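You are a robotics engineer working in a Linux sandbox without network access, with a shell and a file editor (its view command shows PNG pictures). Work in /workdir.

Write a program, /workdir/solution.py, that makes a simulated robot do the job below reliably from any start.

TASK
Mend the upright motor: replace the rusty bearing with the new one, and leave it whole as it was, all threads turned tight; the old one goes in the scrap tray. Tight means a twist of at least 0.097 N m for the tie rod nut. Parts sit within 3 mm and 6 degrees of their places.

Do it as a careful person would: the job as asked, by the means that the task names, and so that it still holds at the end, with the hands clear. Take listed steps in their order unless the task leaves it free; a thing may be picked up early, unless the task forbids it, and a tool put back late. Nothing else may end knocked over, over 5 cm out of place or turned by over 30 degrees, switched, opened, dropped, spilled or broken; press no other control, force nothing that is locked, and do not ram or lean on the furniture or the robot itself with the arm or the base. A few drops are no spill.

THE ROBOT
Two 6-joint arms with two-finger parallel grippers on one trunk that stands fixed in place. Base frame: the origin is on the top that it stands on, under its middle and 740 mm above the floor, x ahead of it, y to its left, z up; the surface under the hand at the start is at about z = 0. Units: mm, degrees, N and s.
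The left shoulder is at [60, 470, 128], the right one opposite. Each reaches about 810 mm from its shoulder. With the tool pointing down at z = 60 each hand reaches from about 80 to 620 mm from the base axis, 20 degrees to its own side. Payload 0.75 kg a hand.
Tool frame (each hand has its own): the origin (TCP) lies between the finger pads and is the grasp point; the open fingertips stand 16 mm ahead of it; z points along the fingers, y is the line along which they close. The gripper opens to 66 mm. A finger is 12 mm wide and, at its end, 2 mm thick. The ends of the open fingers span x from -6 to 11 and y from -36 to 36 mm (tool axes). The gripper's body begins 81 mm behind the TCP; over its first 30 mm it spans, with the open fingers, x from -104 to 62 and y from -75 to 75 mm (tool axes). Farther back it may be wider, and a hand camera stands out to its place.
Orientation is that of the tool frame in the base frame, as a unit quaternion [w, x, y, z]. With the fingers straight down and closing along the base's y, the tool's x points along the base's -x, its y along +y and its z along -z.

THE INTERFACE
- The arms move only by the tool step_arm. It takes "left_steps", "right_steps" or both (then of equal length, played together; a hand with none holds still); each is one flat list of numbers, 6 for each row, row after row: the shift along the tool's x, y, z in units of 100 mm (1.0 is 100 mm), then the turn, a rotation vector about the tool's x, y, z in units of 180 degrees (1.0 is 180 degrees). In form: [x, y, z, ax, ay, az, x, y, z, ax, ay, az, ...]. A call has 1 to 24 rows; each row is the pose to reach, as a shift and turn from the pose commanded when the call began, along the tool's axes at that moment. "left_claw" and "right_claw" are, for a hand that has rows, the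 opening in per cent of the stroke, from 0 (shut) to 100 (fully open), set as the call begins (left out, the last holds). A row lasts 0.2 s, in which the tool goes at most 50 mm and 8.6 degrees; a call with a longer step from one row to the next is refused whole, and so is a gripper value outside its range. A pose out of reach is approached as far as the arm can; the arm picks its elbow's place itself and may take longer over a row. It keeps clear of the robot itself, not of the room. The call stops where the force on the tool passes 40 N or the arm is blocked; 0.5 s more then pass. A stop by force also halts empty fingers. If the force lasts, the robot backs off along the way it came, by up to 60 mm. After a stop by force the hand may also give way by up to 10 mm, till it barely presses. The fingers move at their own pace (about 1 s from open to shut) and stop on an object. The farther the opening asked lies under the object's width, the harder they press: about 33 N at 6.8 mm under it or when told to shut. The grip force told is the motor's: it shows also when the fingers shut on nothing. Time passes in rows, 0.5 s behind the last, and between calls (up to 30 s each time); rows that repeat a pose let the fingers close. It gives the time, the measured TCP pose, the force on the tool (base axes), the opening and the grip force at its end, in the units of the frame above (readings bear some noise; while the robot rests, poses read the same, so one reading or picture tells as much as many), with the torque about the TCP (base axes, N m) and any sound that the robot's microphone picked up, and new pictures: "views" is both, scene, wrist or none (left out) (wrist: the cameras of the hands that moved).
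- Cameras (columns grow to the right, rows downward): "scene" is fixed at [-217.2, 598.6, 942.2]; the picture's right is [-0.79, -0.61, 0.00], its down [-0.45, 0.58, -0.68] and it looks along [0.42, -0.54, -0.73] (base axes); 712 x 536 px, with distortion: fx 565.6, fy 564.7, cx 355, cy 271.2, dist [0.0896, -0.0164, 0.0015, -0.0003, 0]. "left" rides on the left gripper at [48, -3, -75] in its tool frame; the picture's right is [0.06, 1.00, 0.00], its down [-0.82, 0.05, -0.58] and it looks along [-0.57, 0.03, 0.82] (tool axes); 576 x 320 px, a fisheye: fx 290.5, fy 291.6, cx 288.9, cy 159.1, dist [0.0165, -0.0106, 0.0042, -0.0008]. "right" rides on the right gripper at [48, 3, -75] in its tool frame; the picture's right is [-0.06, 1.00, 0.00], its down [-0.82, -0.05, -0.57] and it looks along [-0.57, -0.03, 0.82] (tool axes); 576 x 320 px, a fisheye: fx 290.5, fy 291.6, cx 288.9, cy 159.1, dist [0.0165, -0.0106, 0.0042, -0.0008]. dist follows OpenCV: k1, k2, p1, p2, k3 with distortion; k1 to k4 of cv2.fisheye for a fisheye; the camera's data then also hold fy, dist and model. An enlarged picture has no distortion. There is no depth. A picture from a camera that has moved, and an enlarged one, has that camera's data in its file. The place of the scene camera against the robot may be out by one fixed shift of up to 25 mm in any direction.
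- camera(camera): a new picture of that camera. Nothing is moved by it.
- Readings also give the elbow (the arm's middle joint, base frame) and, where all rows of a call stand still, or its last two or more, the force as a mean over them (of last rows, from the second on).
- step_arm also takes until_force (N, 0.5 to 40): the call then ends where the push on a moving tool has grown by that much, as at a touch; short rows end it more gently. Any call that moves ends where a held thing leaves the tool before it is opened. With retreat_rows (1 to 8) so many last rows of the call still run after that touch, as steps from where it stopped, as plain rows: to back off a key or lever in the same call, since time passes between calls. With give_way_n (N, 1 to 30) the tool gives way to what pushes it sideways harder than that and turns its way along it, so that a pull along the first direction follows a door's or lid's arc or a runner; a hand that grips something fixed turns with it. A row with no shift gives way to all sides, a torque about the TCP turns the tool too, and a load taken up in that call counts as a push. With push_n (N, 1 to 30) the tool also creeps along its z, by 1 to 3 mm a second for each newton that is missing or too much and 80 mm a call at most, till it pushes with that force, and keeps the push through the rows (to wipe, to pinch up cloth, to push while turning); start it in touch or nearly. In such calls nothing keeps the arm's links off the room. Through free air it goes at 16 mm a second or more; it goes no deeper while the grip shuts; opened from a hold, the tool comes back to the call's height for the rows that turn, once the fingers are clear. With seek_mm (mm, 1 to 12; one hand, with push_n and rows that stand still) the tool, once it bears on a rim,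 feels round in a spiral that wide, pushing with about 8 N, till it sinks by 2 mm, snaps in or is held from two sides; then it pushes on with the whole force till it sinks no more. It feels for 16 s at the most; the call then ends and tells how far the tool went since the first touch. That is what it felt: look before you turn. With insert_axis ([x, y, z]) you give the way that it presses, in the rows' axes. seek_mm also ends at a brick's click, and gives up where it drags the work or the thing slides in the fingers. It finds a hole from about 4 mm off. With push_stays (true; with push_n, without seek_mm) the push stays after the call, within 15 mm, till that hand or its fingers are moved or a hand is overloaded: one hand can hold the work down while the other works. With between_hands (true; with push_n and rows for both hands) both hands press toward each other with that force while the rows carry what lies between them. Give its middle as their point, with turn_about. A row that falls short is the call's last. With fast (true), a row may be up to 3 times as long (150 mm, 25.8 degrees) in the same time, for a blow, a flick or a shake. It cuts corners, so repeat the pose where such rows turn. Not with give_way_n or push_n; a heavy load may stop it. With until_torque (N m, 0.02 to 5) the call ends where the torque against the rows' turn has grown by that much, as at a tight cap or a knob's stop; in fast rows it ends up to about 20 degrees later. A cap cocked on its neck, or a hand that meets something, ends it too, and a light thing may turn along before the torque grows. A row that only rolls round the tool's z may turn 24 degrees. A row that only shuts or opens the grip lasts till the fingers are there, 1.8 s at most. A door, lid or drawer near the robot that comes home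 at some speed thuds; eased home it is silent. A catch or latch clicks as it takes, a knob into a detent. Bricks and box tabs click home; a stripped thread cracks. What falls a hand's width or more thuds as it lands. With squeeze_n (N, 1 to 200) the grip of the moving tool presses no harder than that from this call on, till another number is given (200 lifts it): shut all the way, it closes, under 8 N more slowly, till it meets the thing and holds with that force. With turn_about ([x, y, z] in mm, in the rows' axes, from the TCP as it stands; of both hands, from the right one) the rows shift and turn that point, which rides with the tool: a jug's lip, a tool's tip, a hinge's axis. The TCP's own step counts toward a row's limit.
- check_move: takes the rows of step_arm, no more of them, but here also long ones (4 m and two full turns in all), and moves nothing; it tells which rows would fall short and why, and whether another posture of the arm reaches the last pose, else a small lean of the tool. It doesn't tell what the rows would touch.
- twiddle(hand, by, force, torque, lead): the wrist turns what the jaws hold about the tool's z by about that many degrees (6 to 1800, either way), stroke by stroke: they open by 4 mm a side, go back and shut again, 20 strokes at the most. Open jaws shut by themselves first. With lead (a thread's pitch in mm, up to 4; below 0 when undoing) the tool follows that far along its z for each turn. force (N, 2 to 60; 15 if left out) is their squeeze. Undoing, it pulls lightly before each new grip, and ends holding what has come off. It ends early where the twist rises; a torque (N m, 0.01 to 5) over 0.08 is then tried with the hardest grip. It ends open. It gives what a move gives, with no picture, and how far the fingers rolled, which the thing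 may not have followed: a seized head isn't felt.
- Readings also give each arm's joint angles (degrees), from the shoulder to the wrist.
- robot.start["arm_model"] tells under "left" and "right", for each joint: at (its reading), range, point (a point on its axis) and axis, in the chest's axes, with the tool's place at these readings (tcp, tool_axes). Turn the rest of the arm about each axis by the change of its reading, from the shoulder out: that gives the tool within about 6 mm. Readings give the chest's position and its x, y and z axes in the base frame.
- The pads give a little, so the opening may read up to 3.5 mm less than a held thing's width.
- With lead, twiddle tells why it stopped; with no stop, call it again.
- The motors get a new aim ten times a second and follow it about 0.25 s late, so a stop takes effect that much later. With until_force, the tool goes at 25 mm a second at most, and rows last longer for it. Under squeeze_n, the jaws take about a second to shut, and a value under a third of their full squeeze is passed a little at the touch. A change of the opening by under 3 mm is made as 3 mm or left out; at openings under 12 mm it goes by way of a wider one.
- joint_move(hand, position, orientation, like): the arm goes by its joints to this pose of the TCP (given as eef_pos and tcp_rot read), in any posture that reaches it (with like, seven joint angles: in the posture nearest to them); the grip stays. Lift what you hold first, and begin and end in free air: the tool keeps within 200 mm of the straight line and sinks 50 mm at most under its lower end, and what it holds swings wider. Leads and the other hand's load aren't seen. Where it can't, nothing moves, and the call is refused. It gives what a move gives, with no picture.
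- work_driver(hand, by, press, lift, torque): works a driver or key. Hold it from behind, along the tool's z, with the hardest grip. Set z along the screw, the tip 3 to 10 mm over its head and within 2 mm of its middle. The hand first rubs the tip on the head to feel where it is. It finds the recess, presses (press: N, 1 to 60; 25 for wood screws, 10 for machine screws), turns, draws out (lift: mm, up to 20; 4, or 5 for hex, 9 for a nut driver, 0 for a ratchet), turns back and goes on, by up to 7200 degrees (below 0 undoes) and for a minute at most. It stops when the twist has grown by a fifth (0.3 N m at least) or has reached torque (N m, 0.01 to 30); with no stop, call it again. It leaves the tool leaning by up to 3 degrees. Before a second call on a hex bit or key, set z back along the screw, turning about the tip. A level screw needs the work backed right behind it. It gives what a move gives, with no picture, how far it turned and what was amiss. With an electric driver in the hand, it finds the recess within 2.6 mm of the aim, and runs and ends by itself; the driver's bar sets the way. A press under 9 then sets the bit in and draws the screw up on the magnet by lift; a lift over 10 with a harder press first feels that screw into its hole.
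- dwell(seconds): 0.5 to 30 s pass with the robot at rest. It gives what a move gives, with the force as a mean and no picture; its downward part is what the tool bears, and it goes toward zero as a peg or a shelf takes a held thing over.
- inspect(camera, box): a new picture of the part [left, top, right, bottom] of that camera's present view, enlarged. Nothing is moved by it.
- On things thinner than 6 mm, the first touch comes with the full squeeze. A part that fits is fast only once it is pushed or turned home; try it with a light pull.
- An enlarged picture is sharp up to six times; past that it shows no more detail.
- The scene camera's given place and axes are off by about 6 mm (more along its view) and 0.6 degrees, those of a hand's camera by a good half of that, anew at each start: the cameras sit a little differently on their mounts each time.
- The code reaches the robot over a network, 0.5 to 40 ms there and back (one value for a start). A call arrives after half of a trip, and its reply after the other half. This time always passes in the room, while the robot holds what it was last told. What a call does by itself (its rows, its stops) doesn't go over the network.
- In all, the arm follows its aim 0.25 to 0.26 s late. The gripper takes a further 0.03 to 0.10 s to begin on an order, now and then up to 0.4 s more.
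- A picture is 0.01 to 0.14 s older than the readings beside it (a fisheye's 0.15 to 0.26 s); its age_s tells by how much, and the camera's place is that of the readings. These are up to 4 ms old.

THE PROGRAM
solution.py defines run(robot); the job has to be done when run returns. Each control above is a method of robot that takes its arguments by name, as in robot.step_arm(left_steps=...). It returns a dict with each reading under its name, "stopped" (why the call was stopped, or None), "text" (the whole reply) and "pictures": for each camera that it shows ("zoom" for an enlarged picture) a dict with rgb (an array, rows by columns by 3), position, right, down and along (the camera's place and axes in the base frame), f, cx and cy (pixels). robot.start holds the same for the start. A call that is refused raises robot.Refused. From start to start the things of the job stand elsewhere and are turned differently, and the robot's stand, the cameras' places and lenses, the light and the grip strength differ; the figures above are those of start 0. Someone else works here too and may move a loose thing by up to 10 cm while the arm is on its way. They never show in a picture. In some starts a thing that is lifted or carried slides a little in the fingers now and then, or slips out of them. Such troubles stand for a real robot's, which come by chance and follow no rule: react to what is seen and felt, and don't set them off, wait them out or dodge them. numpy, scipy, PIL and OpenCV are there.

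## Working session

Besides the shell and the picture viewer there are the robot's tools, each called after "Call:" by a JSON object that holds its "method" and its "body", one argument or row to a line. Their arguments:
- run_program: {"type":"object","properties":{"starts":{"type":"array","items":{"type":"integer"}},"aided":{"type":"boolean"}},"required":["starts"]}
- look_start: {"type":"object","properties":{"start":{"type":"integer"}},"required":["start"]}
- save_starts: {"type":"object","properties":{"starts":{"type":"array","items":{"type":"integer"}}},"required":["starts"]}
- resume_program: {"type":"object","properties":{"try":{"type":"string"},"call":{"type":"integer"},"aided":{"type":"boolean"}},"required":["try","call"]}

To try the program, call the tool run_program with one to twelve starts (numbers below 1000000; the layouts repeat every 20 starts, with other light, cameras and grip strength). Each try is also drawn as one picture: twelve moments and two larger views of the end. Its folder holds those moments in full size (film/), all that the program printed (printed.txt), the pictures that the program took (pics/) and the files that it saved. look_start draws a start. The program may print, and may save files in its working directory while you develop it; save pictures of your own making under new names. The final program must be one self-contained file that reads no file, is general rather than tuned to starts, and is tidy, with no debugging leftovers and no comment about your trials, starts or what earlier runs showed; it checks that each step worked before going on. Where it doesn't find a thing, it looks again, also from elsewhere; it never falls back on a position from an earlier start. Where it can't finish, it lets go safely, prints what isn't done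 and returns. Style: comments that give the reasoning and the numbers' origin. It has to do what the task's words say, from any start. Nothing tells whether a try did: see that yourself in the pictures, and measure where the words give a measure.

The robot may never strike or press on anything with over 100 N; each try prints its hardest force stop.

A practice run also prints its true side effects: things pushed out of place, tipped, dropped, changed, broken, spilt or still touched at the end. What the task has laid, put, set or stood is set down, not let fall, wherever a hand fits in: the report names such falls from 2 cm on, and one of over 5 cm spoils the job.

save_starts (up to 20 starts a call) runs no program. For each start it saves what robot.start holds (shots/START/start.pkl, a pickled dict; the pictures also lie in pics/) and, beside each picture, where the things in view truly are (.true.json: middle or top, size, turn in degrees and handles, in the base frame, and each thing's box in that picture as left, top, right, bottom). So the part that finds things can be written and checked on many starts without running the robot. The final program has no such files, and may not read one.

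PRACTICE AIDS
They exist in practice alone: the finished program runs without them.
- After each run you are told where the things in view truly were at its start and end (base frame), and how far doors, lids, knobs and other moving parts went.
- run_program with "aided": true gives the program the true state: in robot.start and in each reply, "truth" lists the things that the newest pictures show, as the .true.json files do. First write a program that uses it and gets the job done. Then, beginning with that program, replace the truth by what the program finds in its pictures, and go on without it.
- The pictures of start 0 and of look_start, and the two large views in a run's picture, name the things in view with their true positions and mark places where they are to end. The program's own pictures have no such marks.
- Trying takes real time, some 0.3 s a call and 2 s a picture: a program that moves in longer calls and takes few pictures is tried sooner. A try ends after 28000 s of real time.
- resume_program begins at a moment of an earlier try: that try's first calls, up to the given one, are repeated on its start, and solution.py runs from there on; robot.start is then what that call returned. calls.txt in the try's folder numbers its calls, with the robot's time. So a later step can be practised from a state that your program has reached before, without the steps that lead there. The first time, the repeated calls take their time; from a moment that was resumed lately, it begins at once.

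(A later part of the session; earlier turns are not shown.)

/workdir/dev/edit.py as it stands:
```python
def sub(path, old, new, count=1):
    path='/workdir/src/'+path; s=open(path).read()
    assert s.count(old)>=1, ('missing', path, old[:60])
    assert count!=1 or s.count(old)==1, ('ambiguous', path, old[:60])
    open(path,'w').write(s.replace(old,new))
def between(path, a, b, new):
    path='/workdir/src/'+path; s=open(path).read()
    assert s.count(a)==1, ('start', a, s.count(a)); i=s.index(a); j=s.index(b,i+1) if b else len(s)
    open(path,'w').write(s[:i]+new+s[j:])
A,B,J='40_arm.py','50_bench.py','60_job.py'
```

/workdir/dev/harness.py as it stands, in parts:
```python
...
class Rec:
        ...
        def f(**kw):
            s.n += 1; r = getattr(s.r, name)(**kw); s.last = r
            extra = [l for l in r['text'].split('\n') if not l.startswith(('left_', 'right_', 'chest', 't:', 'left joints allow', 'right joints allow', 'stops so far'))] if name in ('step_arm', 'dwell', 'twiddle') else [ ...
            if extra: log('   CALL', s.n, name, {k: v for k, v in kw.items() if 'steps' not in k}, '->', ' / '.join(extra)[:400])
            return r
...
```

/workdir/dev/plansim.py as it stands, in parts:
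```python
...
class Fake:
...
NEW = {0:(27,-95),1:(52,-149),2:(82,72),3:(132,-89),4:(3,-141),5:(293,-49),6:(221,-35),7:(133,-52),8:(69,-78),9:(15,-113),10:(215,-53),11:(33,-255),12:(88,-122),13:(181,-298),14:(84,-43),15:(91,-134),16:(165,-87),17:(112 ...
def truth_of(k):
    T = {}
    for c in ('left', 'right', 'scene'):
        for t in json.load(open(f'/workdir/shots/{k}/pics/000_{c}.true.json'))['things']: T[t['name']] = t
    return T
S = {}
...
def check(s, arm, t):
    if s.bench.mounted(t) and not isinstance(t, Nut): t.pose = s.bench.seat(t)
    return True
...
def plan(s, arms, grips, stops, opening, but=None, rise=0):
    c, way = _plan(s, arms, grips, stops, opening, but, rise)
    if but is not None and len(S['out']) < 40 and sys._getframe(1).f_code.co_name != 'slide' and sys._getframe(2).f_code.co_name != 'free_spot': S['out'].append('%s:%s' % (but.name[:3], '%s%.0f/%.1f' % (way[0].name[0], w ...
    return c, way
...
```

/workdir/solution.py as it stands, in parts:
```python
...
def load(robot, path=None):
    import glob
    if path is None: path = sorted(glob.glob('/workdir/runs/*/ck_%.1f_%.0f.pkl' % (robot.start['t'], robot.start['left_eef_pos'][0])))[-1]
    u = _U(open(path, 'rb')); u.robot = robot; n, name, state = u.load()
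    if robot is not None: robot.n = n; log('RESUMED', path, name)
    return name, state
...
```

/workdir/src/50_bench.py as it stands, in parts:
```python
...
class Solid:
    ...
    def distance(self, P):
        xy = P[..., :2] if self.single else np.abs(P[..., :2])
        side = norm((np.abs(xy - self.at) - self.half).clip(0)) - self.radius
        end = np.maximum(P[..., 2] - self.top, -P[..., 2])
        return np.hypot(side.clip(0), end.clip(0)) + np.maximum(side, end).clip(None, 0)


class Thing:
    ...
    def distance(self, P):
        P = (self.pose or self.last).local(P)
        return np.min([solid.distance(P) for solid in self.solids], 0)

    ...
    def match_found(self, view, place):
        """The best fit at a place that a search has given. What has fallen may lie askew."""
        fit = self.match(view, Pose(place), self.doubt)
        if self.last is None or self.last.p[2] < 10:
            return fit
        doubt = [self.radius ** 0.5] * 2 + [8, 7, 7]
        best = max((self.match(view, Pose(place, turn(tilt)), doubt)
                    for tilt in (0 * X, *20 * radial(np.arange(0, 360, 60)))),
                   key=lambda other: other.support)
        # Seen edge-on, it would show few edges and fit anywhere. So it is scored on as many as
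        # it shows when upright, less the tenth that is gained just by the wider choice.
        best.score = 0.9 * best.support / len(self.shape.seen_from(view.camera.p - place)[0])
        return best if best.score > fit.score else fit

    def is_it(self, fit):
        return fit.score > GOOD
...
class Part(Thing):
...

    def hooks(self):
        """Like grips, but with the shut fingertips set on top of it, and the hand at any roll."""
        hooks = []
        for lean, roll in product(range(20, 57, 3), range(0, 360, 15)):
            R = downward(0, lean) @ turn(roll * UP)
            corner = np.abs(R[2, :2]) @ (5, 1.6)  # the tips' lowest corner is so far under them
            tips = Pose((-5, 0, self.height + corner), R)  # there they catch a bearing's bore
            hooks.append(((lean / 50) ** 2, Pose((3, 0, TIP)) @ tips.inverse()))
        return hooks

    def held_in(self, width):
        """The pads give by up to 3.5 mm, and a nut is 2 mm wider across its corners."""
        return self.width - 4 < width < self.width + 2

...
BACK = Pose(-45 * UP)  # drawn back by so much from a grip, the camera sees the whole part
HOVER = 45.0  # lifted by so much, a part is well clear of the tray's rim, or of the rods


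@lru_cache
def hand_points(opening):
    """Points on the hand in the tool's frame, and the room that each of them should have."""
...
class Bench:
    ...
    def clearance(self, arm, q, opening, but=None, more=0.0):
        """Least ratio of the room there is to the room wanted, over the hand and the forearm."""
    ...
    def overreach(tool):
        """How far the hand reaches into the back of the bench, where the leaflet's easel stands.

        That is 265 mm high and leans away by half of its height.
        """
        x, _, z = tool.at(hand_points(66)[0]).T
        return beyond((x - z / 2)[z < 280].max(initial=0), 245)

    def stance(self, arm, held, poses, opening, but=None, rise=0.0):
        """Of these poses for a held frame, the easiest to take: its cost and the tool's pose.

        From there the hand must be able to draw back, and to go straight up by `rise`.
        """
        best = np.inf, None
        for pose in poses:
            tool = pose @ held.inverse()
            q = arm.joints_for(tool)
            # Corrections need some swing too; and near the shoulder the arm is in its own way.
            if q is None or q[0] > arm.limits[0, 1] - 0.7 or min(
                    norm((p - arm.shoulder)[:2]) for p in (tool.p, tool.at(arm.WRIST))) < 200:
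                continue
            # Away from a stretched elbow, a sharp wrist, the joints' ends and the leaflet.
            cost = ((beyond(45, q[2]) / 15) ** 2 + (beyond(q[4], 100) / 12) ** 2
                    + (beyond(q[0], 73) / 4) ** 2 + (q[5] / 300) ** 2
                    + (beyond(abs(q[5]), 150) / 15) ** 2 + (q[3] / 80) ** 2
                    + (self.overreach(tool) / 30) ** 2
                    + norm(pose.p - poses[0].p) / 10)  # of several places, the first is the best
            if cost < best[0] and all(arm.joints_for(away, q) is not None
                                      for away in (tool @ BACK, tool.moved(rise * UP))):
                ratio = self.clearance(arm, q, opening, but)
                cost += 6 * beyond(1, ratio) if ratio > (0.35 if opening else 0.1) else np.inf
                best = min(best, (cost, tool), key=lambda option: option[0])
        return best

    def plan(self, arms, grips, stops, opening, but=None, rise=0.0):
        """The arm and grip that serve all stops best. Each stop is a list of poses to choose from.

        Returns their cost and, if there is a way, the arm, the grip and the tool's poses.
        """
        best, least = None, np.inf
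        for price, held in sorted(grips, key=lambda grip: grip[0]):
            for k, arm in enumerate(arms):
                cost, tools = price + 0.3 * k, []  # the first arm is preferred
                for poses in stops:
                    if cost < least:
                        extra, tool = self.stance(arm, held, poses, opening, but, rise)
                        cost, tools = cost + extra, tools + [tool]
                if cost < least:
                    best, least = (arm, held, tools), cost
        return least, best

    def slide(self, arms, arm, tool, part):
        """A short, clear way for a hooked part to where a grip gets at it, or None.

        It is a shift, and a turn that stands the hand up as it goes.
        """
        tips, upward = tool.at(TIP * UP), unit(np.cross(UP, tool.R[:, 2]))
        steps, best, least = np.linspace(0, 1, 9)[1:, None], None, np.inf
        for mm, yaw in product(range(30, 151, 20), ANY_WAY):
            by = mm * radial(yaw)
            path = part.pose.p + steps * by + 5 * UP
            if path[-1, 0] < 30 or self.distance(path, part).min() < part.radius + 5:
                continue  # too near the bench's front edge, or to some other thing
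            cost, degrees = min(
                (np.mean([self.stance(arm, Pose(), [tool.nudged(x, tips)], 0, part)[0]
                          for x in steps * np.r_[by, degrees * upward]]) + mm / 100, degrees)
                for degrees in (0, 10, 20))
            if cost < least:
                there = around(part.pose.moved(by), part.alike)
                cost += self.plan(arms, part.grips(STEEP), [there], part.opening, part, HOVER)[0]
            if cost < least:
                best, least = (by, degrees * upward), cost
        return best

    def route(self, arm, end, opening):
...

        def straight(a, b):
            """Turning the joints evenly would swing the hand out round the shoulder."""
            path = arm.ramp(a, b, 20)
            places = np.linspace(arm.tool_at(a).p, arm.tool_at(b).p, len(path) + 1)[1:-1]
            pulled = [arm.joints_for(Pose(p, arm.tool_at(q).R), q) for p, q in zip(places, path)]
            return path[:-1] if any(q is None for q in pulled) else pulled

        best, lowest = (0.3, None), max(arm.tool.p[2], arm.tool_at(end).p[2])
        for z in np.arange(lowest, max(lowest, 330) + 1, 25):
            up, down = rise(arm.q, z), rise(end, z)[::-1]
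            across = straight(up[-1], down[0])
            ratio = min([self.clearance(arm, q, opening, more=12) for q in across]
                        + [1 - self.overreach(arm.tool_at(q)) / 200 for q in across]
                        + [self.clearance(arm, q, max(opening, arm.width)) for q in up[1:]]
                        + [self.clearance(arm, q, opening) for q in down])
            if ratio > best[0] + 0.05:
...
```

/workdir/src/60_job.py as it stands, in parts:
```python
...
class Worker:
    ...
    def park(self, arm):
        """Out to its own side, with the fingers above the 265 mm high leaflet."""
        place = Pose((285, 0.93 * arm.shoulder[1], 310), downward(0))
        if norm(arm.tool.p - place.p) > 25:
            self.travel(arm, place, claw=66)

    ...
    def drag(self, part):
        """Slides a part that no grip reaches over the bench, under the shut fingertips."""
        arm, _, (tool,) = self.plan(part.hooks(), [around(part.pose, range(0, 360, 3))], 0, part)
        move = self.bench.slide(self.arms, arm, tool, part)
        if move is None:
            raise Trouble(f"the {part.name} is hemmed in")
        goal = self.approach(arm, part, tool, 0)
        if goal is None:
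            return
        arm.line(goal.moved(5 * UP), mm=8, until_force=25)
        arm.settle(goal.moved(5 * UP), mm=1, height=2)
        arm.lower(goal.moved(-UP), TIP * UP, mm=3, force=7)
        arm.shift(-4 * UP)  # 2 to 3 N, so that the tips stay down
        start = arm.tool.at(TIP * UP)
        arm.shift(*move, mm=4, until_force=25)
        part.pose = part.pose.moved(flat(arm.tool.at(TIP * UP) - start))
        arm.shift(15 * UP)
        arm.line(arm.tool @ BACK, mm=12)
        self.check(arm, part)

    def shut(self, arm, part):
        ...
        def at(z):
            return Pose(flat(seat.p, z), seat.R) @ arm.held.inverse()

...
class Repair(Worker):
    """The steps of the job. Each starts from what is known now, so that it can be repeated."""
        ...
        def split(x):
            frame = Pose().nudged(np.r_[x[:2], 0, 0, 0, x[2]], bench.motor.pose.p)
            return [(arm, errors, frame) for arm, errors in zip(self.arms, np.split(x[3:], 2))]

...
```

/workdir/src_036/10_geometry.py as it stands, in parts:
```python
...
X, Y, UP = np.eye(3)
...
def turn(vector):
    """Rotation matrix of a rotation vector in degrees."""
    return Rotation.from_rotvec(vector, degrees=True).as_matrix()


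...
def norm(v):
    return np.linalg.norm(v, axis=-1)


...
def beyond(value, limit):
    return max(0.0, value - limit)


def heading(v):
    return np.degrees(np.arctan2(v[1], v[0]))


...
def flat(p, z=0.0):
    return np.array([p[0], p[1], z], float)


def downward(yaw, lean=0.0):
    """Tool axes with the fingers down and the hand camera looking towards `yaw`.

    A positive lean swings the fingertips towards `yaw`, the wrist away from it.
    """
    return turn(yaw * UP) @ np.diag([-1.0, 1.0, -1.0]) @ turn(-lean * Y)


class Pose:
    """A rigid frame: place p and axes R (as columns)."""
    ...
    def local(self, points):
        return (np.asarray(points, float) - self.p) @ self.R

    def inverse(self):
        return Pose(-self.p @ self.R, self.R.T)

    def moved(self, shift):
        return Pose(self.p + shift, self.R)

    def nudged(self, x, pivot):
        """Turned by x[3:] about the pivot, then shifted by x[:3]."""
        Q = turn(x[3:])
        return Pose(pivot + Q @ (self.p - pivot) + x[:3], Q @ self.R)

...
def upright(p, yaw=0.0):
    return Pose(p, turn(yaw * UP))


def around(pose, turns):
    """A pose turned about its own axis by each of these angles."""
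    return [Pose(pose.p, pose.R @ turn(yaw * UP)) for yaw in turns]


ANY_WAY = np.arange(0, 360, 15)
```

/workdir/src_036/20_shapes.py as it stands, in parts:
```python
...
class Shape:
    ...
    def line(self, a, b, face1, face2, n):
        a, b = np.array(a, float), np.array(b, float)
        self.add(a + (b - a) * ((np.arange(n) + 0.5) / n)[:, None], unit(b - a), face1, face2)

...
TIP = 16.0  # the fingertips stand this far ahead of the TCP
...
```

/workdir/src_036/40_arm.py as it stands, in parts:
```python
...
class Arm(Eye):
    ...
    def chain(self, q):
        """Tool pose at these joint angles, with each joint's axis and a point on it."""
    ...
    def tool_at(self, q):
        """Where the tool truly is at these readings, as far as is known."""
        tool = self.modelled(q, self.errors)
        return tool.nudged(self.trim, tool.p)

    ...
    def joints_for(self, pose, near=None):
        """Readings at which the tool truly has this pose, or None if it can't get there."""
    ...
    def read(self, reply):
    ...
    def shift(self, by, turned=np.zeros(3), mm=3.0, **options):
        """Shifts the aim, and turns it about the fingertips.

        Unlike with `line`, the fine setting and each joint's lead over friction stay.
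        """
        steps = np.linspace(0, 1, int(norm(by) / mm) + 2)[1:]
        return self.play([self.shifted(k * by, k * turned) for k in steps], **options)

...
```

View /workdir/shots/2/pics/000_scene.png

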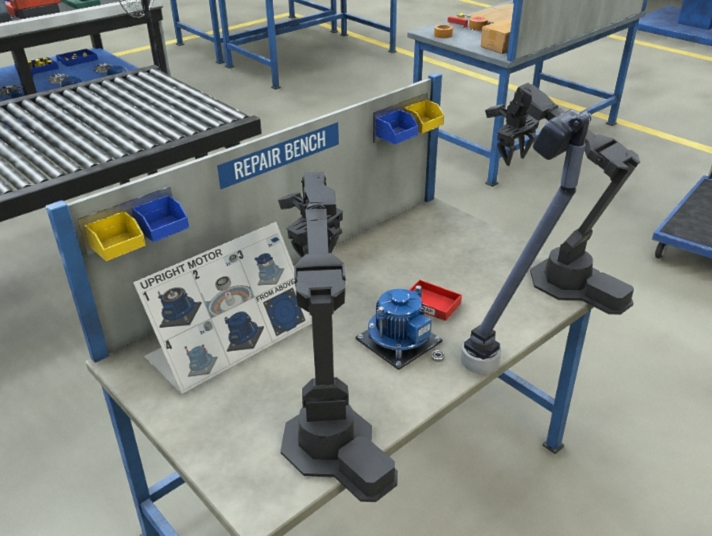

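```bash
cd /workdir; cat > dev/hk2.py <<'EOF'
import sys; argv = sys.argv[1:]; __name__ = 'x'
exec(open('/workdir/dev/plansim.py').read())
def setup(k, seed, new=None):
    rng = np.random.default_rng(seed); T = truth_of(k); job = Repair(Fake(k)); b = job.bench
    lf = T['leaflet']; L = upright(flat(lf['centre']), lf['yaw'])
    if L.R[0, 1] < 0: L = upright(L.p, lf['yaw'] + 180)
    S.update(leaf=L, leafmin=(999,), step='ready', out=[], tight=None)
    for arm in job.arms:
        if seed: arm.errors[:] = rng.normal(size=9) * [.5, .3, .3, 2.5, 1.5, 3, 4, 4, .3]
        job.park(arm)
    b.motor.pose = upright(flat(T['ribbed end shield']['centre']) + (flat(rng.normal(size=2) * 3) if seed else 0))
    tr = T['scrap tray']; b.tray.pose = upright(flat(tr.get('centre') or tr['top']), tr['yaw']); b.new.pose = upright(flat(NEW[k] if new is None else new))
    job.arms.sort(key=lambda arm: norm(arm.shoulder - b.motor.pose.p))
    return job
def limit(b, arm, q, opening, but):
    tool, (points, wanted) = arm.tool_at(q), hand_points(round(opening))
    wrist, elbow = tool.at(arm.WRIST), arm.chain(q)[2][2]
    links = np.vstack([np.linspace(tool.at(-130 * UP), wrist, 3), np.linspace(wrist, elbow, 8)])
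    P = np.vstack([tool.at(points), links]); W = np.r_[wanted, [20] * len(links)]; R = np.r_[0 * wanted, [40] * len(links)]
    D = {f'fix{i}': s.distance(p.local(P)) for i, (p, s) in enumerate(b.FIXED)}; D['top'] = P[:, 2]
    D.update({t.name: t.distance(P) for t in b.things if (t.pose or t.last) and t is not but})
    out = []
    for n, d in D.items():
        r = (d - R) / W; i = r.argmin()
        if r[i] < 1: out.append('%s %.2f@%s' % (n, r[i], tool.local(P[i]).round()))
    return out
if argv:
  for seed in map(int, argv[1:]):
    job = setup(2, seed, eval(argv[0])); b = job.bench; res = []
    for arm in job.arms:
        for price, held in b.new.hooks():
            c, tool = b.stance(arm, held, around(b.new.pose, range(0, 360, 3)), 0, b.new)
            if tool: res.append((c + price, arm, tool))
    res.sort(key=lambda r: r[0]); print('seed', seed, 'motor', b.motor.pose.p.round(), len(res), [a.errors[[0, 3, 6]].round(1) for a in job.arms])
    for c, arm, tool in res[:3] + [r for r in res if r[1].name == 'left'][:2]:
        q = arm.joints_for(tool); print('  %.1f' % c, arm.name, 'tilt %.0f head %.0f' % (tool.tilt, heading(tool.R[:, 2])), q.round(), limit(b, arm, q, 0, b.new), '| back', limit(b, arm, arm.joints_for(tool @ BACK, q), 0, b.new))
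EOF
python3 dev/hk2.py None 0 1 2 3 > /tmp/h1.txt & python3 dev/hk2.py None 4 5 6 7 > /tmp/h2.txt; wait; cat /tmp/h1.txt /tmp/h2.txt | cut -c1-300
```

```text
seed 0 motor [200. 100.   0.] 11 [array([0., 0., 0.]), array([0., 0., 0.])]
  6.6 right tilt 50 head 120 [ 75.  28. 107.  83.  33. 141.] ['top 0.52@[-18.  76. -72.]', 'motor 0.33@[ 62. -11. -84.]', 'scrap tray 0.69@[   0.   76. -101.]'] | back ['scrap tray 0.55@[  0.  76. -72.]']
  6.6 right tilt 50 head 120 [ 75.  28. 107.  83.  33. 156.] ['top 0.59@[-18.  76. -72.]', 'motor 0.37@[ 62. -11. -84.]', 'scrap tray 0.63@[  18.   76. -101.]'] | back ['motor 0.99@[ 62. -11. -84.]', 'scrap tray 0.42@[ 18.  76. -72.]']
  6.8 right tilt 53 head 117 [ 75.  28. 110.  94.  32. 102.] ['top 0.57@[-101.   21.  -94.]', 'motor 0.34@[ 18.  76. -72.]', 'scrap tray 0.93@[ -18.   76. -101.]'] | back ['scrap tray 0.50@[-18.  76. -72.]']
seed 1 motor [198.  99.   0.] 10 [array([ 0.2, -3.3, -2.1]), array([ 0.1, -1.8,  2.4])]
  7.1 right tilt 53 head 117 [ 75.  28. 110.  96.  32. 118.] ['top 0.34@[-18.  76. -72.]', 'motor 0.36@[ 28.  27. -54.]', 'scrap tray 0.55@[ -18.   76. -101.]'] | back ['scrap tray 0.07@[-18.  76. -72.]']
  7.3 right tilt 50 head 120 [ 75.  28. 107.  85.  33. 157.] ['top 0.59@[-18.  76. -72.]', 'motor 0.28@[ 62. -11. -84.]', 'scrap tray 0.63@[  18.   76. -101.]'] | back ['motor 0.90@[ 62. -11. -84.]', 'scrap tray 0.42@[ 18.  76. -72.]']
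  7.3 right tilt 50 head 120 [ 75.  28. 107.  85.  33. 142.] ['top 0.52@[-18.  76. -72.]', 'motor 0.23@[ 62. -11. -84.]', 'scrap tray 0.69@[  -0.   76. -101.]'] | back ['motor 0.91@[ 62. -11. -84.]', 'scrap tray 0.55@[  0.  76. -72.]']
seed 2 motor [200.  97.   0.] 11 [array([ 0.1, -6.1, -1.3]), array([-0.3, -0.8, -0.4])]
  7.0 right tilt 53 head 117 [ 75.  27. 110.  95.  33. 115.] ['top 0.34@[-18.  76. -72.]', 'motor 0.38@[ 28.  27. -54.]', 'scrap tray 0.55@[ -18.   76. -101.]'] | back ['scrap tray 0.07@[-18.  76. -72.]']
  7.3 right tilt 50 head 120 [ 75.  28. 107.  84.  34. 139.] ['top 0.52@[-18.  76. -72.]', 'motor 0.22@[ 62. -11. -84.]', 'scrap tray 0.69@[   0.   76. -101.]'] | back ['motor 0.96@[ 62.  11. -84.]', 'scrap tray 0.55@[  0.  76. -72.]']
  7.3 right tilt 50 head 120 [ 75.  28. 107.  84.  34. 154.] ['top 0.59@[-18.  76. -72.]', 'motor 0.25@[ 62. -11. -84.]', 'scrap tray 0.63@[  18.   76. -101.]'] | back ['motor 0.87@[ 62. -11. -84.]', 'scrap tray 0.42@[ 18.  76. -72.]']
seed 3 motor [203.  99.   0.] 53 [array([ 1. , -1.4, -8.1]), array([ 1.7, -0.7, -1.6])]
  4.7 right tilt 50 head 114 [ 75.  26. 110.  91.  29. 127.] ['top 0.67@[-18.  76. -72.]', 'motor 0.82@[ 28.  27. -54.]', 'scrap tray 0.76@[ -18.   76. -101.]'] | back ['scrap tray 0.69@[-18.  76. -72.]']
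  4.9 right tilt 50 head 114 [ 75.  26. 110.  91.  29. 112.] ['top 0.98@[-101.   21.  -94.]', 'motor 0.62@[ 18.  76. -72.]', 'scrap tray 0.85@[ -18.   76. -101.]'] | back ['scrap tray 0.87@[-18.  76. -72.]']
  5.1 right tilt 47 head 114 [ 76.  26. 109.  81.  27. 122.] ['motor 0.56@[ 18.  76. -72.]'] | back []
seed 4 motor [199.  97.   0.] 0 [array([-0.3,  1.6, -2.5]), array([0.1, 0.8, 9. ])]
seed 5 motor [198.  99.   0.] 31 [array([-0.4,  1.1, -2.2]), array([ 0.8, -2.4, -6.9])]
  5.3 right tilt 50 head 114 [ 75.  27. 110.  91.  26. 124.] ['top 0.67@[-18.  76. -72.]', 'motor 0.57@[ 28.  27. -54.]', 'scrap tray 0.76@[ -18.   76. -101.]'] | back ['scrap tray 0.69@[-18.  76. -72.]']
  5.4 right tilt 50 head 114 [ 75.  27. 110.  91.  26. 154.] ['top 0.59@[ 18.  76. -72.]', 'motor 0.68@[ 52.  11. -72.]', 'scrap tray 0.97@[  18.   76. -101.]'] | back ['scrap tray 0.85@[ 18.  76. -72.]']
  5.5 right tilt 53 head 114 [ 74.  27. 111. 100.  28. 100.] ['top 0.57@[-101.   21.  -94.]', 'motor 0.57@[ 18.  76. -72.]', 'scrap tray 0.75@[ -18.   76. -101.]'] | back ['scrap tray 0.45@[-18.  76. -72.]']
seed 6 motor [200. 104.   0.] 21 [array([ 0.5, -0.3,  2.6]), array([ 0.3, -2.1,  5.1])]
  5.5 right tilt 50 head 120 [ 75.  28. 109.  87.  32. 156.] ['top 0.59@[-18.  76. -72.]', 'motor 0.58@[ 62. -11. -84.]', 'scrap tray 0.63@[  18.   76. -101.]'] | back ['scrap tray 0.42@[ 18.  76. -72.]']
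  5.6 right tilt 50 head 120 [ 75.  27. 109.  86.  32. 141.] ['top 0.52@[-18.  76. -72.]', 'motor 0.52@[ 62. -11. -84.]', 'scrap tray 0.69@[   0.   76. -101.]'] | back ['scrap tray 0.55@[  0.  76. -72.]']
  5.7 right tilt 53 head 117 [ 75.  27. 112.  98.  31. 102.] ['top 0.57@[-101.   21.  -94.]', 'motor 0.57@[ 18.  76. -72.]', 'scrap tray 0.93@[ -18.   76. -101.]'] | back ['scrap tray 0.50@[-18.  76. -72.]']
seed 7 motor [194.  96.   0.] 3 [array([ 0. , -2.2,  0.2]), array([-0.3,  0.3,  2.8])]
  7.8 right tilt 53 head 117 [ 76.  29. 108.  92.  34. -16.] ['top 0.18@[-18. -76. -72.]', 'motor 0.18@[ -82.   21. -103.]'] | back []
  7.9 right tilt 53 head 120 [ 75.  29. 107.  89.  36. 150.] ['top 0.25@[-18.  76. -72.]', 'motor 0.18@[ 62. -11. -84.]', 'scrap tray 0.59@[  18.   76. -101.]'] | back ['motor 0.88@[ 62. -11. -84.]', 'scrap tray -0.02@[ 18.  76. -72.]']
  8.3 right tilt 53 head 120 [ 75.  29. 107.  89.  36. 135.] ['top 0.18@[-18.  76. -72.]', 'motor 0.10@[ 62. -11. -84.]', 'scrap tray 0.65@[   0.   76. -101.]'] | back ['motor 0.77@[ 62. -11. -84.]', 'scrap tray 0.11@[  0.  76. -72.]']
```

```bash
cd /workdir; grep -l "check_move" dev/*.py runs/*/solution.py | head; for d in $(grep -l "check_move(" runs/*/solution.py | head -5); do d=$(dirname $d); echo $d; head -c 2500 $d/printed.txt; head -c 2500 $d/log.txt; done; python3 -c "
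import pickle
s=pickle.load(open('shots/2/start.pkl','rb')); print(s['arm_model']['left']); print(s['text'][:3000])"
```

```text
dev/t11.py
dev/t12.py
dev/t7.py
runs/016_start0/solution.py
runs/017_start0/solution.py
runs/018_start0/solution.py
runs/019_start0/solution.py
runs/019_start17/solution.py
runs/019_start2/solution.py
runs/019_start3/solution.py
runs/016_start0
[[-175.  175.]
 [-104.   70.]
 [   2.  178.]
 [-175.  175.]
 [-105.  126.]
 [-175.  175.]]
215 170 -80 [ 78.98 -36.32 124.48   0.    91.89  -1.07] left hand would fall short: row 1 (row 1: the arm would meet the robot's body; short by 16.0 mm and 5.0 degrees; no clear posture reaches the last pose from here; it does with the tool turned by [-3.0
215 170 10 [ 78.96 -36.34 124.49   0.05  91.86  88.92] left hand would fall short: row 1 (row 1: the arm would meet the robot's body; short by 21.0 mm and 1.0 degrees; no clear posture reaches the last pose from here; it does with the tool turned by [-12.
215 170 100 None left hand would fall short: row 1 (row 1: the arm would meet the robot's body; short by 17.0 mm and 7.0 degrees; no clear posture reaches the last pose from here; it does with the tool turned by [-12.
215 200 -80 [ 78.98 -30.28 120.75   0.    89.58  -1.06] left hand would fall short: row 1 (row 1: the arm would meet the robot's body; short by 16.0 mm and 5.0 degrees; no clear posture reaches the last pose from here; it does with the tool turned by [-3.0
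215 200 10 [ 78.97 -30.31 120.77   0.05  89.54  88.92] left hand would fall short: row 1 (row 1: the arm would meet the robot's body; short by 20.0 mm and 1.0 degrees; no clear posture reaches the last pose from here; it does with the tool turned by [-12.
215 200 100 None left hand would fall short: row 1 (row 1: the arm would meet the robot's body; short by 17.0 mm and 7.0 degrees; no clear posture reaches the last pose from here; it does with the tool turned by [-12.
215 230 -80 [ 78.98 -24.39 116.53   0.    87.91  -1.06] left hand would fall short: row 1 (row 1: the arm would meet the robot's body; short by 18.0 mm and 6.0 degrees; no clear posture reaches the last pose from here; it does with the tool turned by [-3.0
215 230 10 [ 78.97 -24.41 116.55   0.05  87.87  88.93] left hand would fall short: row 1 (row 1: the arm would meet the robot's body; short by 20.0 mm and 1.0 degrees; no clear posture reaches the last pose from here; it does with the tool turned by [-12.
215 230 100 None left hand would fall short: row 1 (row 1: the arm would meet the robot's body; short by 17.0 mm and 8.0 degrees; no clear posture reaches the last pose from here; it does with the tool turned by [-12.
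215 260 -80 [ 78.99 -18.63 111.82   0.    86.86  -1.06] left hand would fall short: row 1 (row 1: the arm would meet the robot's body; short by 17.0 mm and 7.0 degrees; no clear posture reaches the last pose from herruns/017_start0
left hand would fall short: row 1 (row 1: the arm would meet the robot's body; short by 17.0 mm and 7.0 degrees; no clear posture reaches the last pose from here; it does with the tool turned by [-3.0, 15.0, 0.0] degrees about the base axes)
left 215 200       ok       ok       ok       ok       ok    b16/5   b52/17   b76/26   b99/34  b120/41  b160/55
left 215 300       ok       ok       ok       ok       ok    b18/8   b56/24   b85/35  b113/43  b140/52  b192/65
left 215 400       ok       ok       ok       ok       ok   b20/10   b66/29  b102/41  b137/50  b169/59  b232/72
left 215 500       ok       ok       ok       ok       ok   b30/12   b93/33  b137/46  b176/55  b214/63  b284/77
left 20 200       ok       ok       ok       ok       ok    b22/5   b73/16  b108/25  b136/34  b162/41  b208/55
left 20 300       ok       ok       ok       ok       ok    b28/7   b91/23  b132/34  b166/43  b198/52  b250/65
left 20 400       ok       ok       ok       ok       ok    b35/9  b113/29  b157/41  b196/50  b231/59  b292/72
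left 20 500       ok       ok       ok       ok       ok   b46/11  b139/33  b193/46  b236/55  b274/63  b341/77
right 215 200       ok       ok       ok       ok       ok    b17/5   b50/17   b75/24   b98/32  b120/39  b161/53
right 215 300       ok       ok       ok       ok       ok    b18/7   b56/23   b86/34  b115/42  b142/50  b194/64
right 215 400       ok       ok       ok       ok       ok    b20/9   b66/28  b101/39  b135/49  b169/57  b233/71
right 215 500       ok       ok       ok       ok       ok   b27/11   b89/32  b133/44  b173/54  b213/62  b285/76
right 20 200       ok       ok       ok       ok       ok    b20/4   b70/16  b103/24  b133/32  b158/39  b205/53
right 20 300       ok       ok       ok       ok       ok    b26/6   b89/22  b128/33  b162/42  b193/50  b247/63
right 20 400       ok       ok       ok       ok       ok    b33/8  b108/28  b153/39  b192/49  b227/57  b289/71
right 20 500       ok       ok       ok       ok       ok   b43/10  b134/32  b186/44  b229/54  b268/61  b339/76
runs/018_start0
76.5 every row is in reach
77 every row is in reach
77.5 left hand would fall short: row 1 (row 1: the arm would meet the robot's body; short by 6.0 mm and 3.0 degrees; no clear posture reaches the last pose from here; it does with the tool turned by [-3.0, 15.0, 0.0] degrees about the base axes)
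78 left hand would fall short: row 1 (row 1: the arm would meet the robot's body; short by 11.0 mm and 5.0 degrees; no clear posture reaches the last pose from here; it does with the tool turned by [-3.0, 15.0, 0.0] degrees about the base axes)
85 left hand would fall short: row 1 (row 1: the arm would meet the robot's body; short by 56.0 mm and 24.0 degrees; no clear posture reaches the last pose from here; it does with the tool turned by [-1.0, 15.0, 0.0] degrees about the base axes)
95 left hand would fall short: row 1 (row 1: the arm would meet the robot's body; short by 113.0 mm and 43.0 degrees; no clear posture reaches the last pose from here; it does with the tool turned by [3.0, 30.0, -1.0] degrees about the base axes)
110 left hand would fall short: row 1 (row 1: the arm would meet the robot's body; short by 192.0 mm and 65.0 degrees; no clear posture reaches the last pose from here)
130 left hand would fall short: row 1 (row 1: the arm would meet the robot's body; short by 286.0 mm and 88.0 degrees; no clear posture reaches the last pose from here)
-70 left hand would fall short: row 1 (row 1: the arm would meet the robot's body; short by 49.0 mm and 5.0 degrees; no clear posture reaches the last pose from here; it does with the tool turned by [-6.0, 14.0, 0.0] degrees about the base axes)
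-80 left hand would fall short: row 1 (row 1: the arm would meet the robot's body; short by 130.0 mm and 15.0 degrees; no clear posture reaches the last pose from here; it does with the tool turned by [5.0, 30.0, -1.0] degrees about the base axes)
-100 left hand would fall short: row 1 (row 1: the arm would meet the robot's body; short by 241.0 mm and 35.0 degrees; no clear posture reaches the last pose from here)
[80, 0, 30, 0, 60, 0] left hand would fall short: row 1 (row 1: the arm would meet the robot's body; short by 230.0 mm and 65.0 degrees; no clear posture reaches the last pose from here; it does with the tool turned by [-21.0, -4.0, -21.0] degrees about the base axes)
[80, -60, 30, 0, 60, 0] left hand would fall short: row 1 (row 1: the arm would meet the robot's body; short by 554.0 mm and 108.0 degrees; no clear posture reaches the last pose from here; it runs/019_start0
left [ 60. 470.   0.] [76.9, 76.9, 77.2] -64.8
right [  60. -470.    0.] [76.9, 76.9, 77.2] -64.8
runs/019_start17
left [ 60.2 470.    0. ] [76.9, 76.9, 77.2] -65.6
right [  60.2 -470.     0. ] [77.2, 76.9, 77.2] -64.8
{'at': [37.28, -4.92, 0.0, 81.12, -0.02, 104.94, 37.17], 'range': [[-175.0, 175.0], [-104.0, 70.0], [0.0, 0.0], [2.0, 178.0], [-175.0, 175.0], [-105.0, 126.0], [-175.0, 175.0]], 'point': [[60.0, 470.0, -48.0], [60.0, 470.0, 0.0], [60.0, 470.0, 0.0], [86.8, 449.6, 304.0], [241.3, 332.0, 351.7], [318.6, 273.2, 375.6], [316.9, 274.5, 270.9]], 'axis': [[0.0, 0.0, -1.0], [0.6057, 0.7957, 0.0], [0.0, 0.0, 0.0], [0.6057, 0.7957, 0.0], [-0.7728, 0.5882, -0.2385], [0.6056, 0.7958, 0.0003], [0.0157, -0.0123, 0.9998]], 'slides': [False, False, False, False, False, False, False], 'tcp': [315.5, 275.6, 175.9], 'tool_axes': [[-0.9999, 0.0009, 0.0149], [0.0011, 0.9999, 0.0123], [-0.0149, 0.0123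, -0.9998]]}
t: 0.0
left_eef_pos: [315.5, 275.5, 303.8]
left_tcp_rot: [-0.008, 0.001, 1.0, 0.006]
left_wrist_force: [-0.6, -0.4, -0.4]
left_ft_torque: [0.01, 0.02, -0.01]
left_width: 66.0
left_grasp_force: 0.0
left_joint angles: [37.3, -4.9, 0.0, 81.1, 0.0, 104.9, 37.2]
left_elbow: [87.0, 450.0, 431.9]
right_eef_pos: [299.9, -469.6, 324.0]
right_tcp_rot: [-0.009, 0.001, 1.0, 0.0]
right_wrist_force: [-0.4, 0.0, -0.1]
right_ft_torque: [0.04, -0.02, 0.0]
right_width: 66.0
right_grasp_force: 0.0
right_joint angles: [0.1, -19.1, 0.0, 91.0, 0.0, 109.0, 0.2]
right_elbow: [18.1, -470.0, 431.0]
chest position: [-0.0, 0.1, 127.8]
chest axes: [[1.0, 0.0, 0.0], [0.0, 1.0, 0.0], [0.0, 0.0, 1.0]]head: cannot open 'runs/019_start0/log.txt' for reading: No such file or directory
head: cannot open 'runs/019_start17/log.txt' for reading: No such file or directory
```

```bash
cd /workdir; cat > /tmp/sw.py <<'EOF'
import sys; sys.argv=['x']
exec(open('/workdir/dev/hk2.py').read())
import glob
job = setup(2, 0); arm = [a for a in job.arms if a.name == 'right'][0]
q0 = np.array([75., 28, 107, 83, 33, 141]); tool = arm.tool_at(q0)
MOT = {1:(200,-100),3:(150,50),4:(150,50),11:(200,0),12:(200,50),13:(200,50),17:(150,100)}
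out=[]
for d in sorted(glob.glob('/workdir/runs/03[3-6]_start*')):
    k = int(d.split('start')[1]); cks = glob.glob(d + '/ck_*.pkl')
    if not cks: continue
    cks.sort(key=lambda f: float(f.split('ck_')[1].split('_')[0]))
    try: name, j = load(None, cks[min(5,len(cks)-1)])
    except Exception as e: print(d, e); continue
    off = j.bench.motor.pose.p - flat(MOT.get(k % 20, (200, 100)))
    r = [a for a in j.arms if a.name == 'right'][0]; r.trim = np.zeros(6); r.SWING = (-64, 90); r.limits[0, 1] = 90
    q = r.joints_for(tool.moved(off)); out.append(q[0]-75)
    print(d[-12:], off.round(1), r.errors.round(1), (q - q0).round(1))
print(np.mean(out), np.std(out))
for seed in range(1, 8):
    job = setup(2, seed); r = [a for a in job.arms if a.name == 'right'][0]; r.SWING = (-64, 90); r.limits[0, 1] = 90
    print(seed, (r.joints_for(tool) - q0).round(1), job.bench.motor.pose.p.round())
EOF
python3 /tmp/sw.py 2>&1 | cut -c1-200
```

```text
/034_start10 [2.5 1.8 0. ] [ 0.4  0.4 -0.3 -1.7  0.1 -1.6  0.2  3.3  0.1] [-0.8 -0.5  0.6  1.7  0.1  1.3]
s/034_start2 [4.3 0.4 0. ] [ 0.3  0.3 -0.  -0.7 -1.9 -2.1 -0.7  1.3 -0.1] [-1.  -0.3 -0.1  0.2  2.4  2.1]
s/034_start6 [-2.2  4.   0. ] [-1.5 -0.3 -0.2  5.3  0.3  2.   0.7 -1.1  0.2] [ 2.1  0.9 -0.9 -5.7 -0.7 -1. ]
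s/035_start0 [ 0.2 -1.3  0. ] [ 0.1  0.4 -0.4 -1.6  1.7 -4.8 -0.5  0.8  0. ] [-0.3 -0.5  0.8  1.8 -1.6  4.3]
s/035_start1 [ 4.  -0.2  0. ] [ 0.8  0.2 -0.1 -2.5 -0.7 -4.5  0.2  1.3 -0. ] [-1.4 -0.2  0.2  2.3  1.1  4.3]
/035_start12 [ 4.9 -0.9  0. ] [-0.1  0.4 -0.3 -0.4 -0.8  2.  -0.5 -0.4 -0.1] [-0.7 -0.2  0.  -0.2  1.3 -1.9]
/035_start14 [ 0.6 -3.7  0. ] [-0.3  0.4 -0.1 -2.5  2.4  1.4 -0.1  0.9  0.1] [ 0.  -0.9  1.2  3.3 -2.3 -2.5]
/035_start17 [-0.3  0.2  0. ] [ 0.8  0.2 -0.3 -0.9 -1.5 -0.7 -1.3 -0.4  0.1] [-0.9 -0.1  0.1  0.8  1.5  0.7]
/035_start19 [-1.9 -0.7  0. ] [ 0.1  0.4 -0.3 -1.4  1.6  2.7 -0.4  0.5  0.5] [ 0.  -0.4  0.6  1.9 -1.7 -3.2]
s/035_start2 [4.7 0.3 0. ] [ 0.3  0.3  0.1 -0.7 -2.  -2.1 -0.7  1.3 -0.1] [-1.  -0.2 -0.2  0.2  2.5  2. ]
s/035_start3 [ 3.  -3.9  0. ] [ 1.   0.2 -0.2 -4.2 -0.6 -6.3 -1.6 -0.   0.2] [-1.7 -0.5  0.8  4.2  1.1  5.6]
s/035_start5 [ 2.6 -2.1  0. ] [ 0.6  0.5 -0.4 -2.3  0.2 -3.  -1.3  0.6 -0.1] [-1.3 -0.7  0.7  2.2  0.3  2.5]
s/035_start6 [-1.8  3.7  0. ] [-1.5 -0.2 -0.2  5.3  0.4  2.   0.6 -1.3  0.1] [ 2.   0.8 -0.9 -5.8 -0.7 -1. ]
s/035_start8 [ 6.1 -0.1  0. ] [-0.5 -0.2 -0.3  0.6 -1.   0.9  0.5 -0.4  0.2] [-0.2  0.5 -0.2 -1.3  1.6 -0.7]
s/035_start9 [4.  0.5 0. ] [-0.3  0.3 -0.3 -0.2  0.5 -4.2  0.7  1.2  0.2] [-0.2 -0.2  0.2 -0.  -0.1  4. ]
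/036_start24 [7.8 0.9 0. ] [-0.6 -0.  -0.3  1.9 -2.2  4.4  0.7 -0.5  0.5] [-0.4  0.6 -0.6 -2.9  2.9 -4.1]
/036_start27 [0.9 2.8 0. ] [-0.1  0.2 -0.5  0.8  0.   2.7  0.6  2.   0.4] [ 0.1 -0.   0.3 -0.9  0.  -2.6]
/036_start30 [2.1 2.  0. ] [ 0.5  0.4 -0.2 -1.9  0.2 -1.3  0.1  3.9  0.3] [-0.8 -0.4  0.5  2.   0.1  0.9]
/036_start31 [3.5 2.5 0. ] [-0.5  0.2 -0.5  2.7 -1.2 -1.9  0.1 -0.8 -0. ] [ 0.1  0.3 -0.5 -3.6  1.5  2.6]
/036_start33 [2.9 1.2 0. ] [-0.3  0.4 -0.3  1.2 -0.7  1.  -0.2 -0.  -0.1] [-0.1 -0.1 -0.3 -1.7  1.  -0.6]
/036_start35 [ 1.1 -0.8  0. ] [ 0.2  0.3 -0.3 -2.   1.4 -0.6  0.3  1.8  0.2] [-0.4 -0.5  0.9  2.4 -1.3 -0. ]
/036_start36 [1.4 1.7 0. ] [-1.7 -0.1 -0.4  3.5  1.8 -0.1  1.2 -0.6  0.4] [ 1.7  0.5 -0.3 -3.8 -1.8  0.4]
/036_start38 [6.3 0.3 0. ] [ 0.2 -0.  -0.3 -0.1 -1.9  1.1 -0.8 -1.5  0.1] [-1.1  0.5 -0.6 -1.   2.7 -0.6]
/036_start41 [ 4.3 -0.2  0. ] [ 0.7  0.2 -0.2 -2.5 -0.7 -4.6  0.3  1.3 -0.2] [-1.3 -0.2  0.2  2.1  1.1  4.5]
/036_start43 [ 2.3 -4.   0. ] [ 1.1  0.1 -0.2 -4.2 -0.6 -6.  -1.7  0.  -0.3] [-1.8 -0.5  0.8  4.3  1.   5.3]
/036_start49 [3.2 0.9 0. ] [-0.2  0.3 -0.2 -0.2  0.5 -4.2  0.6  1.6  0.2] [-0.2 -0.2  0.2  0.1 -0.2  4. ]
/036_start54 [ 0.9 -4.1  0. ] [-0.4  0.4 -0.1 -2.4  2.5  1.2  0.   0.7  0.3] [ 0.  -0.9  1.2  3.2 -2.3 -2.4]
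-0.3479262050855014 0.9843943061637147
1 [ 0.2 -0.1  0.   2.1  0.   1.4] [198.  99.   0.]
2 [ 0.1 -0.6  0.6  1.1  1.3 -1.8] [200.  97.   0.]
3 [-1.9 -0.3  0.5  0.8  1.2  2.8] [203.  99.   0.]
4 [ 1.4  0.7 -1.8 -0.9 -1.7  5.8] [199.  97.   0.]
5 [-1.7  0.2 -0.2  1.4 -1.7 -0.2] [198.  99.   0.]
6 [ 0.2 -0.8  1.9  3.7 -1.   0.3] [200. 104.   0.]
7 [ 0.9  0.4 -1.3 -0.8  1.1  1.2] [194.  96.   0.]
```

```bash
cd /workdir; cat > /tmp/e2.py <<'EOF'
exec(open('/workdir/dev/edit.py').read())
between(B, '    def hooks(self):', '    def held_in', '''    def hooks(self):
        """Like grips, but with the shut fingertips set on top of it, and the hand at any roll."""
        hooks = []
        # 5 mm short of its middle the tips catch a bearing's bore; on its rim they reach farther.
        for short, lean, roll in product((5, 0.8 * self.radius), range(20, 57, 3), ANY_WAY):
            R = downward(0, lean) @ turn(roll * UP)
            corner = np.abs(R[2, :2]) @ (5, 1.6)  # the tips' lowest corner is so far under them
            tips = Pose((-short, 0, self.height + corner), R)
            hooks.append(((lean / 50) ** 2 + short / 5, Pose((3, 0, TIP)) @ tips.inverse()))
        return hooks

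''')
between(B, '            if cost < best[0] and all(arm.joints_for(away, q) is not None', '        return best\n\n    def plan', '''            if cost >= best[0] or arm.joints_for(tool.moved(rise * UP), q) is None:
                continue
            ratio, back = self.clearance(arm, q, opening, but), arm.joints_for(tool @ BACK, q)
            if (ratio > (TIGHTEST if opening else 0.1) and back is not None  # a hook may graze
                    and self.clearance(arm, back, opening, but) > TIGHTEST):
                best = min(best, (cost + 6 * beyond(1, ratio), tool), key=lambda option: option[0])
''')
sub(B, '''HOVER = 45.0  # lifted by so much, a part is well clear of the tray's rim, or of the rods
''', '''HOVER = 45.0  # lifted by so much, a part is well clear of the tray's rim, or of the rods
TIGHTEST = 0.35  # of the room that the hand should have, it needs this share at least
''')
sub(B, '''best, lowest = (0.3, None), max(''', '''best, lowest = (TIGHTEST - 0.05, None), max(''')
sub(J, '''        arm.shift(15 * UP)
        arm.line(arm.tool @ BACK, mm=12)
        self.check(arm, part)
''', '''        arm.shift(15 * UP)
''')
EOF
python3 /tmp/e2.py; (for s in 1 2 4 ; do python3 dev/plansim.py $s 2 2>&1 | cut -c1-700; done > /tmp/p1.txt) & (for s in 7 0 6; do python3 dev/plansim.py $s 2 2>&1 | cut -c1-700; done > /tmp/p2.txt); wait; cat /tmp/p1.txt /tmp/p2.txt
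```

```text
 2 FAIL ['put the new bearing on: the new bearing is hemmed in'] leaf(136, 'take the second nut off', array([250., 320.,  17.])) cpu143 | end:l0/0.1 end:r16/1.3 bare[150 280] fir:l0/0.0 bare[230 360] sec:l0/0.0 bare[250 320] end:l0/0.1 end:r16/1.3 bare[150 280] end:l0/0.1 rus:l4/1.2 new:- new:- new:- new:r50/8.3
 2 FAIL ['put the new bearing on: the new bearing is hemmed in'] leaf(136, 'take the second nut off', array([250., 320.,  17.])) cpu143 | end:l0/0.1 end:r16/1.3 bare[150 280] fir:l0/0.0 bare[230 360] sec:l0/0.0 bare[250 320] end:l0/0.1 end:r16/1.3 bare[150 280] end:l0/0.1 rus:l4/1.2 new:- new:- new:- new:r50/8.4
 2 FAIL ['put the new bearing on: the new bearing is hemmed in'] leaf(136, 'take the second nut off', array([250., 320.,  17.])) cpu132 | end:l0/0.1 end:r20/1.5 bare[150 280] fir:l0/0.0 bare[230 360] sec:l0/0.0 bare[250 320] end:l0/0.1 end:r20/1.5 bare[150 280] end:l0/0.1 rus:l4/1.2 new:- new:- new:- new:r53/10.2
 2 ok leaf(136, 'take the second nut off', array([250., 320.,  17.])) cpu136 | end:l0/0.1 end:r16/1.4 bare[150 280] fir:l0/0.0 bare[230 360] sec:l0/0.0 bare[250 320] end:l0/0.1 end:r16/1.4 bare[150 280] end:l0/0.1 rus:l8/1.2 new:- new:- new:- new:r50/9.0 DRAG[82. 72.]>[ 80. -77.] new:r24/1.6 new:l0/0.0 end:l0/0.1 fir:l0/0.2 fir:l0/0.0 sec:l4/0.4 sec:l0/0.0
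 2 ok leaf(155, 'take the second nut off', array([210., 320.,  17.])) cpu136 | end:l0/0.1 end:r16/1.4 bare[ 110 -240] fir:l0/0.3 bare[170 260] sec:l0/0.0 bare[210 320] end:l0/0.1 end:r16/1.4 bare[ 110 -240] end:r16/1.4 rus:l4/1.4 new:- new:- new:- new:r50/7.9 DRAG[82. 72.]>[ 82. -78.] new:r24/1.4 new:l0/0.0 end:r20/1.8 fir:l0/0.3 fir:l0/0.0 sec:l0/0.0 sec:l0/0.0
 2 ok leaf(155, 'take the second nut off', array([210., 320.,  17.])) cpu144 | end:l0/0.0 end:r16/1.3 bare[ 110 -240] fir:l0/0.3 bare[170 260] sec:l0/0.0 bare[210 320] end:l0/0.0 end:r16/1.3 bare[ 110 -240] end:r16/1.4 rus:l8/1.5 new:- new:- new:- new:r50/6.8 DRAG[82. 72.]>[ 83. -78.] new:r24/1.4 new:l0/0.0 end:r20/1.9 fir:l0/0.3 fir:l0/0.0 sec:l0/0.0 sec:l0/0.0
```

```bash
cd /workdir; cat > /tmp/e3.py <<'EOF'
exec(open('/workdir/dev/edit.py').read())
between(B, '    def stance(self, arm, held, poses, opening, but=None, rise=0.0):', '    def plan(self, arms', '''    def strain(self, arm, tool, opening, but, bound=np.inf):
        """The cost of a tool pose; infinite if it is out of reach, too tight or over a bound."""
        q = arm.joints_for(tool)
        # Corrections need some swing too; and near the shoulder the arm is in its own way.
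        if q is None or q[0] > arm.limits[0, 1] - 0.7 or min(
                norm((p - arm.shoulder)[:2]) for p in (tool.p, tool.at(arm.WRIST))) < 200:
            return np.inf
        # Away from a stretched elbow, a sharp wrist, the joints' ends and the leaflet.
        cost = ((beyond(45, q[2]) / 15) ** 2 + (beyond(q[4], 100) / 12) ** 2
                + (beyond(q[0], 73) / 4) ** 2 + (q[5] / 300) ** 2
                + (beyond(abs(q[5]), 150) / 15) ** 2 + (q[3] / 80) ** 2
                + (self.overreach(tool) / 30) ** 2)
        ratio = self.clearance(arm, q, opening, but) if cost < bound else 0.0
        tightest = TIGHTEST if opening else 0.1  # with shut fingers, it is the last resort
        return cost + 6 * beyond(1, ratio) if ratio > tightest else np.inf

    def stance(self, arm, held, poses, opening, but=None, rise=0.0):
        """Of these poses for a held frame, the easiest to take: its cost and the tool's pose.

        From there the hand must be able to draw back, and to go straight up by `rise`.
        """
        least, best = np.inf, None
        for pose in poses:
            tool = pose @ held.inverse()
            cost = norm(pose.p - poses[0].p) / 10  # of several places, the first is the best
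            cost += self.strain(arm, tool, opening, but, least - cost)
            if cost < least and arm.joints_for(tool.moved(rise * UP)) is not None:
                back = arm.joints_for(tool @ BACK)
                if back is not None and self.clearance(arm, back, opening, but) > TIGHTEST:
                    least, best = cost, tool
        return least, best

''')
sub(B, '''                (np.mean([self.stance(arm, Pose(), [tool.nudged(x, tips)], 0, part)[0]
''', '''                (np.mean([self.strain(arm, tool.nudged(x, tips), 0, part)
''')
EOF
python3 /tmp/e3.py; (for s in 1 2 ; do python3 dev/plansim.py $s 2 2>&1 | cut -c1-700; done > /tmp/p1.txt) & (for s in 4 8; do python3 dev/plansim.py $s 2 2>&1 | cut -c1-700; done > /tmp/p2.txt); wait; cat /tmp/p1.txt /tmp/p2.txt
```

```text
 2 FAIL ['put the new bearing on: the new bearing is hemmed in'] leaf(136, 'take the second nut off', array([250., 320.,  17.])) cpu102 | end:l0/0.1 end:r16/1.3 bare[150 280] fir:l0/0.0 bare[230 360] sec:l0/0.0 bare[250 320] end:l0/0.1 end:r16/1.3 bare[150 280] end:l0/0.1 rus:l4/1.2 new:- new:- new:- new:r50/8.3
 2 FAIL ['put the new bearing on: the new bearing is hemmed in'] leaf(136, 'take the second nut off', array([250., 320.,  17.])) cpu102 | end:l0/0.1 end:r16/1.3 bare[150 280] fir:l0/0.0 bare[230 360] sec:l0/0.0 bare[250 320] end:l0/0.1 end:r16/1.3 bare[150 280] end:l0/0.1 rus:l4/1.2 new:- new:- new:- new:r50/8.4
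 2 FAIL ['put the new bearing on: the new bearing is hemmed in'] leaf(136, 'take the second nut off', array([250., 320.,  17.])) cpu96 | end:l0/0.1 end:r20/1.5 bare[150 280] fir:l0/0.0 bare[230 360] sec:l0/0.0 bare[250 320] end:l0/0.1 end:r20/1.5 bare[150 280] end:l0/0.1 rus:l4/1.2 new:- new:- new:- new:r53/10.2
 2 FAIL ['put the new bearing on: the new bearing is hemmed in'] leaf(136, 'take the second nut off', array([250., 320.,  17.])) cpu100 | end:l0/0.1 end:r16/1.3 bare[150 280] fir:l0/0.0 bare[230 360] sec:l0/0.0 bare[250 320] end:l0/0.1 end:r16/1.3 bare[150 280] end:l0/0.1 rus:l8/1.2 new:- new:- new:- new:r47/8.0
```

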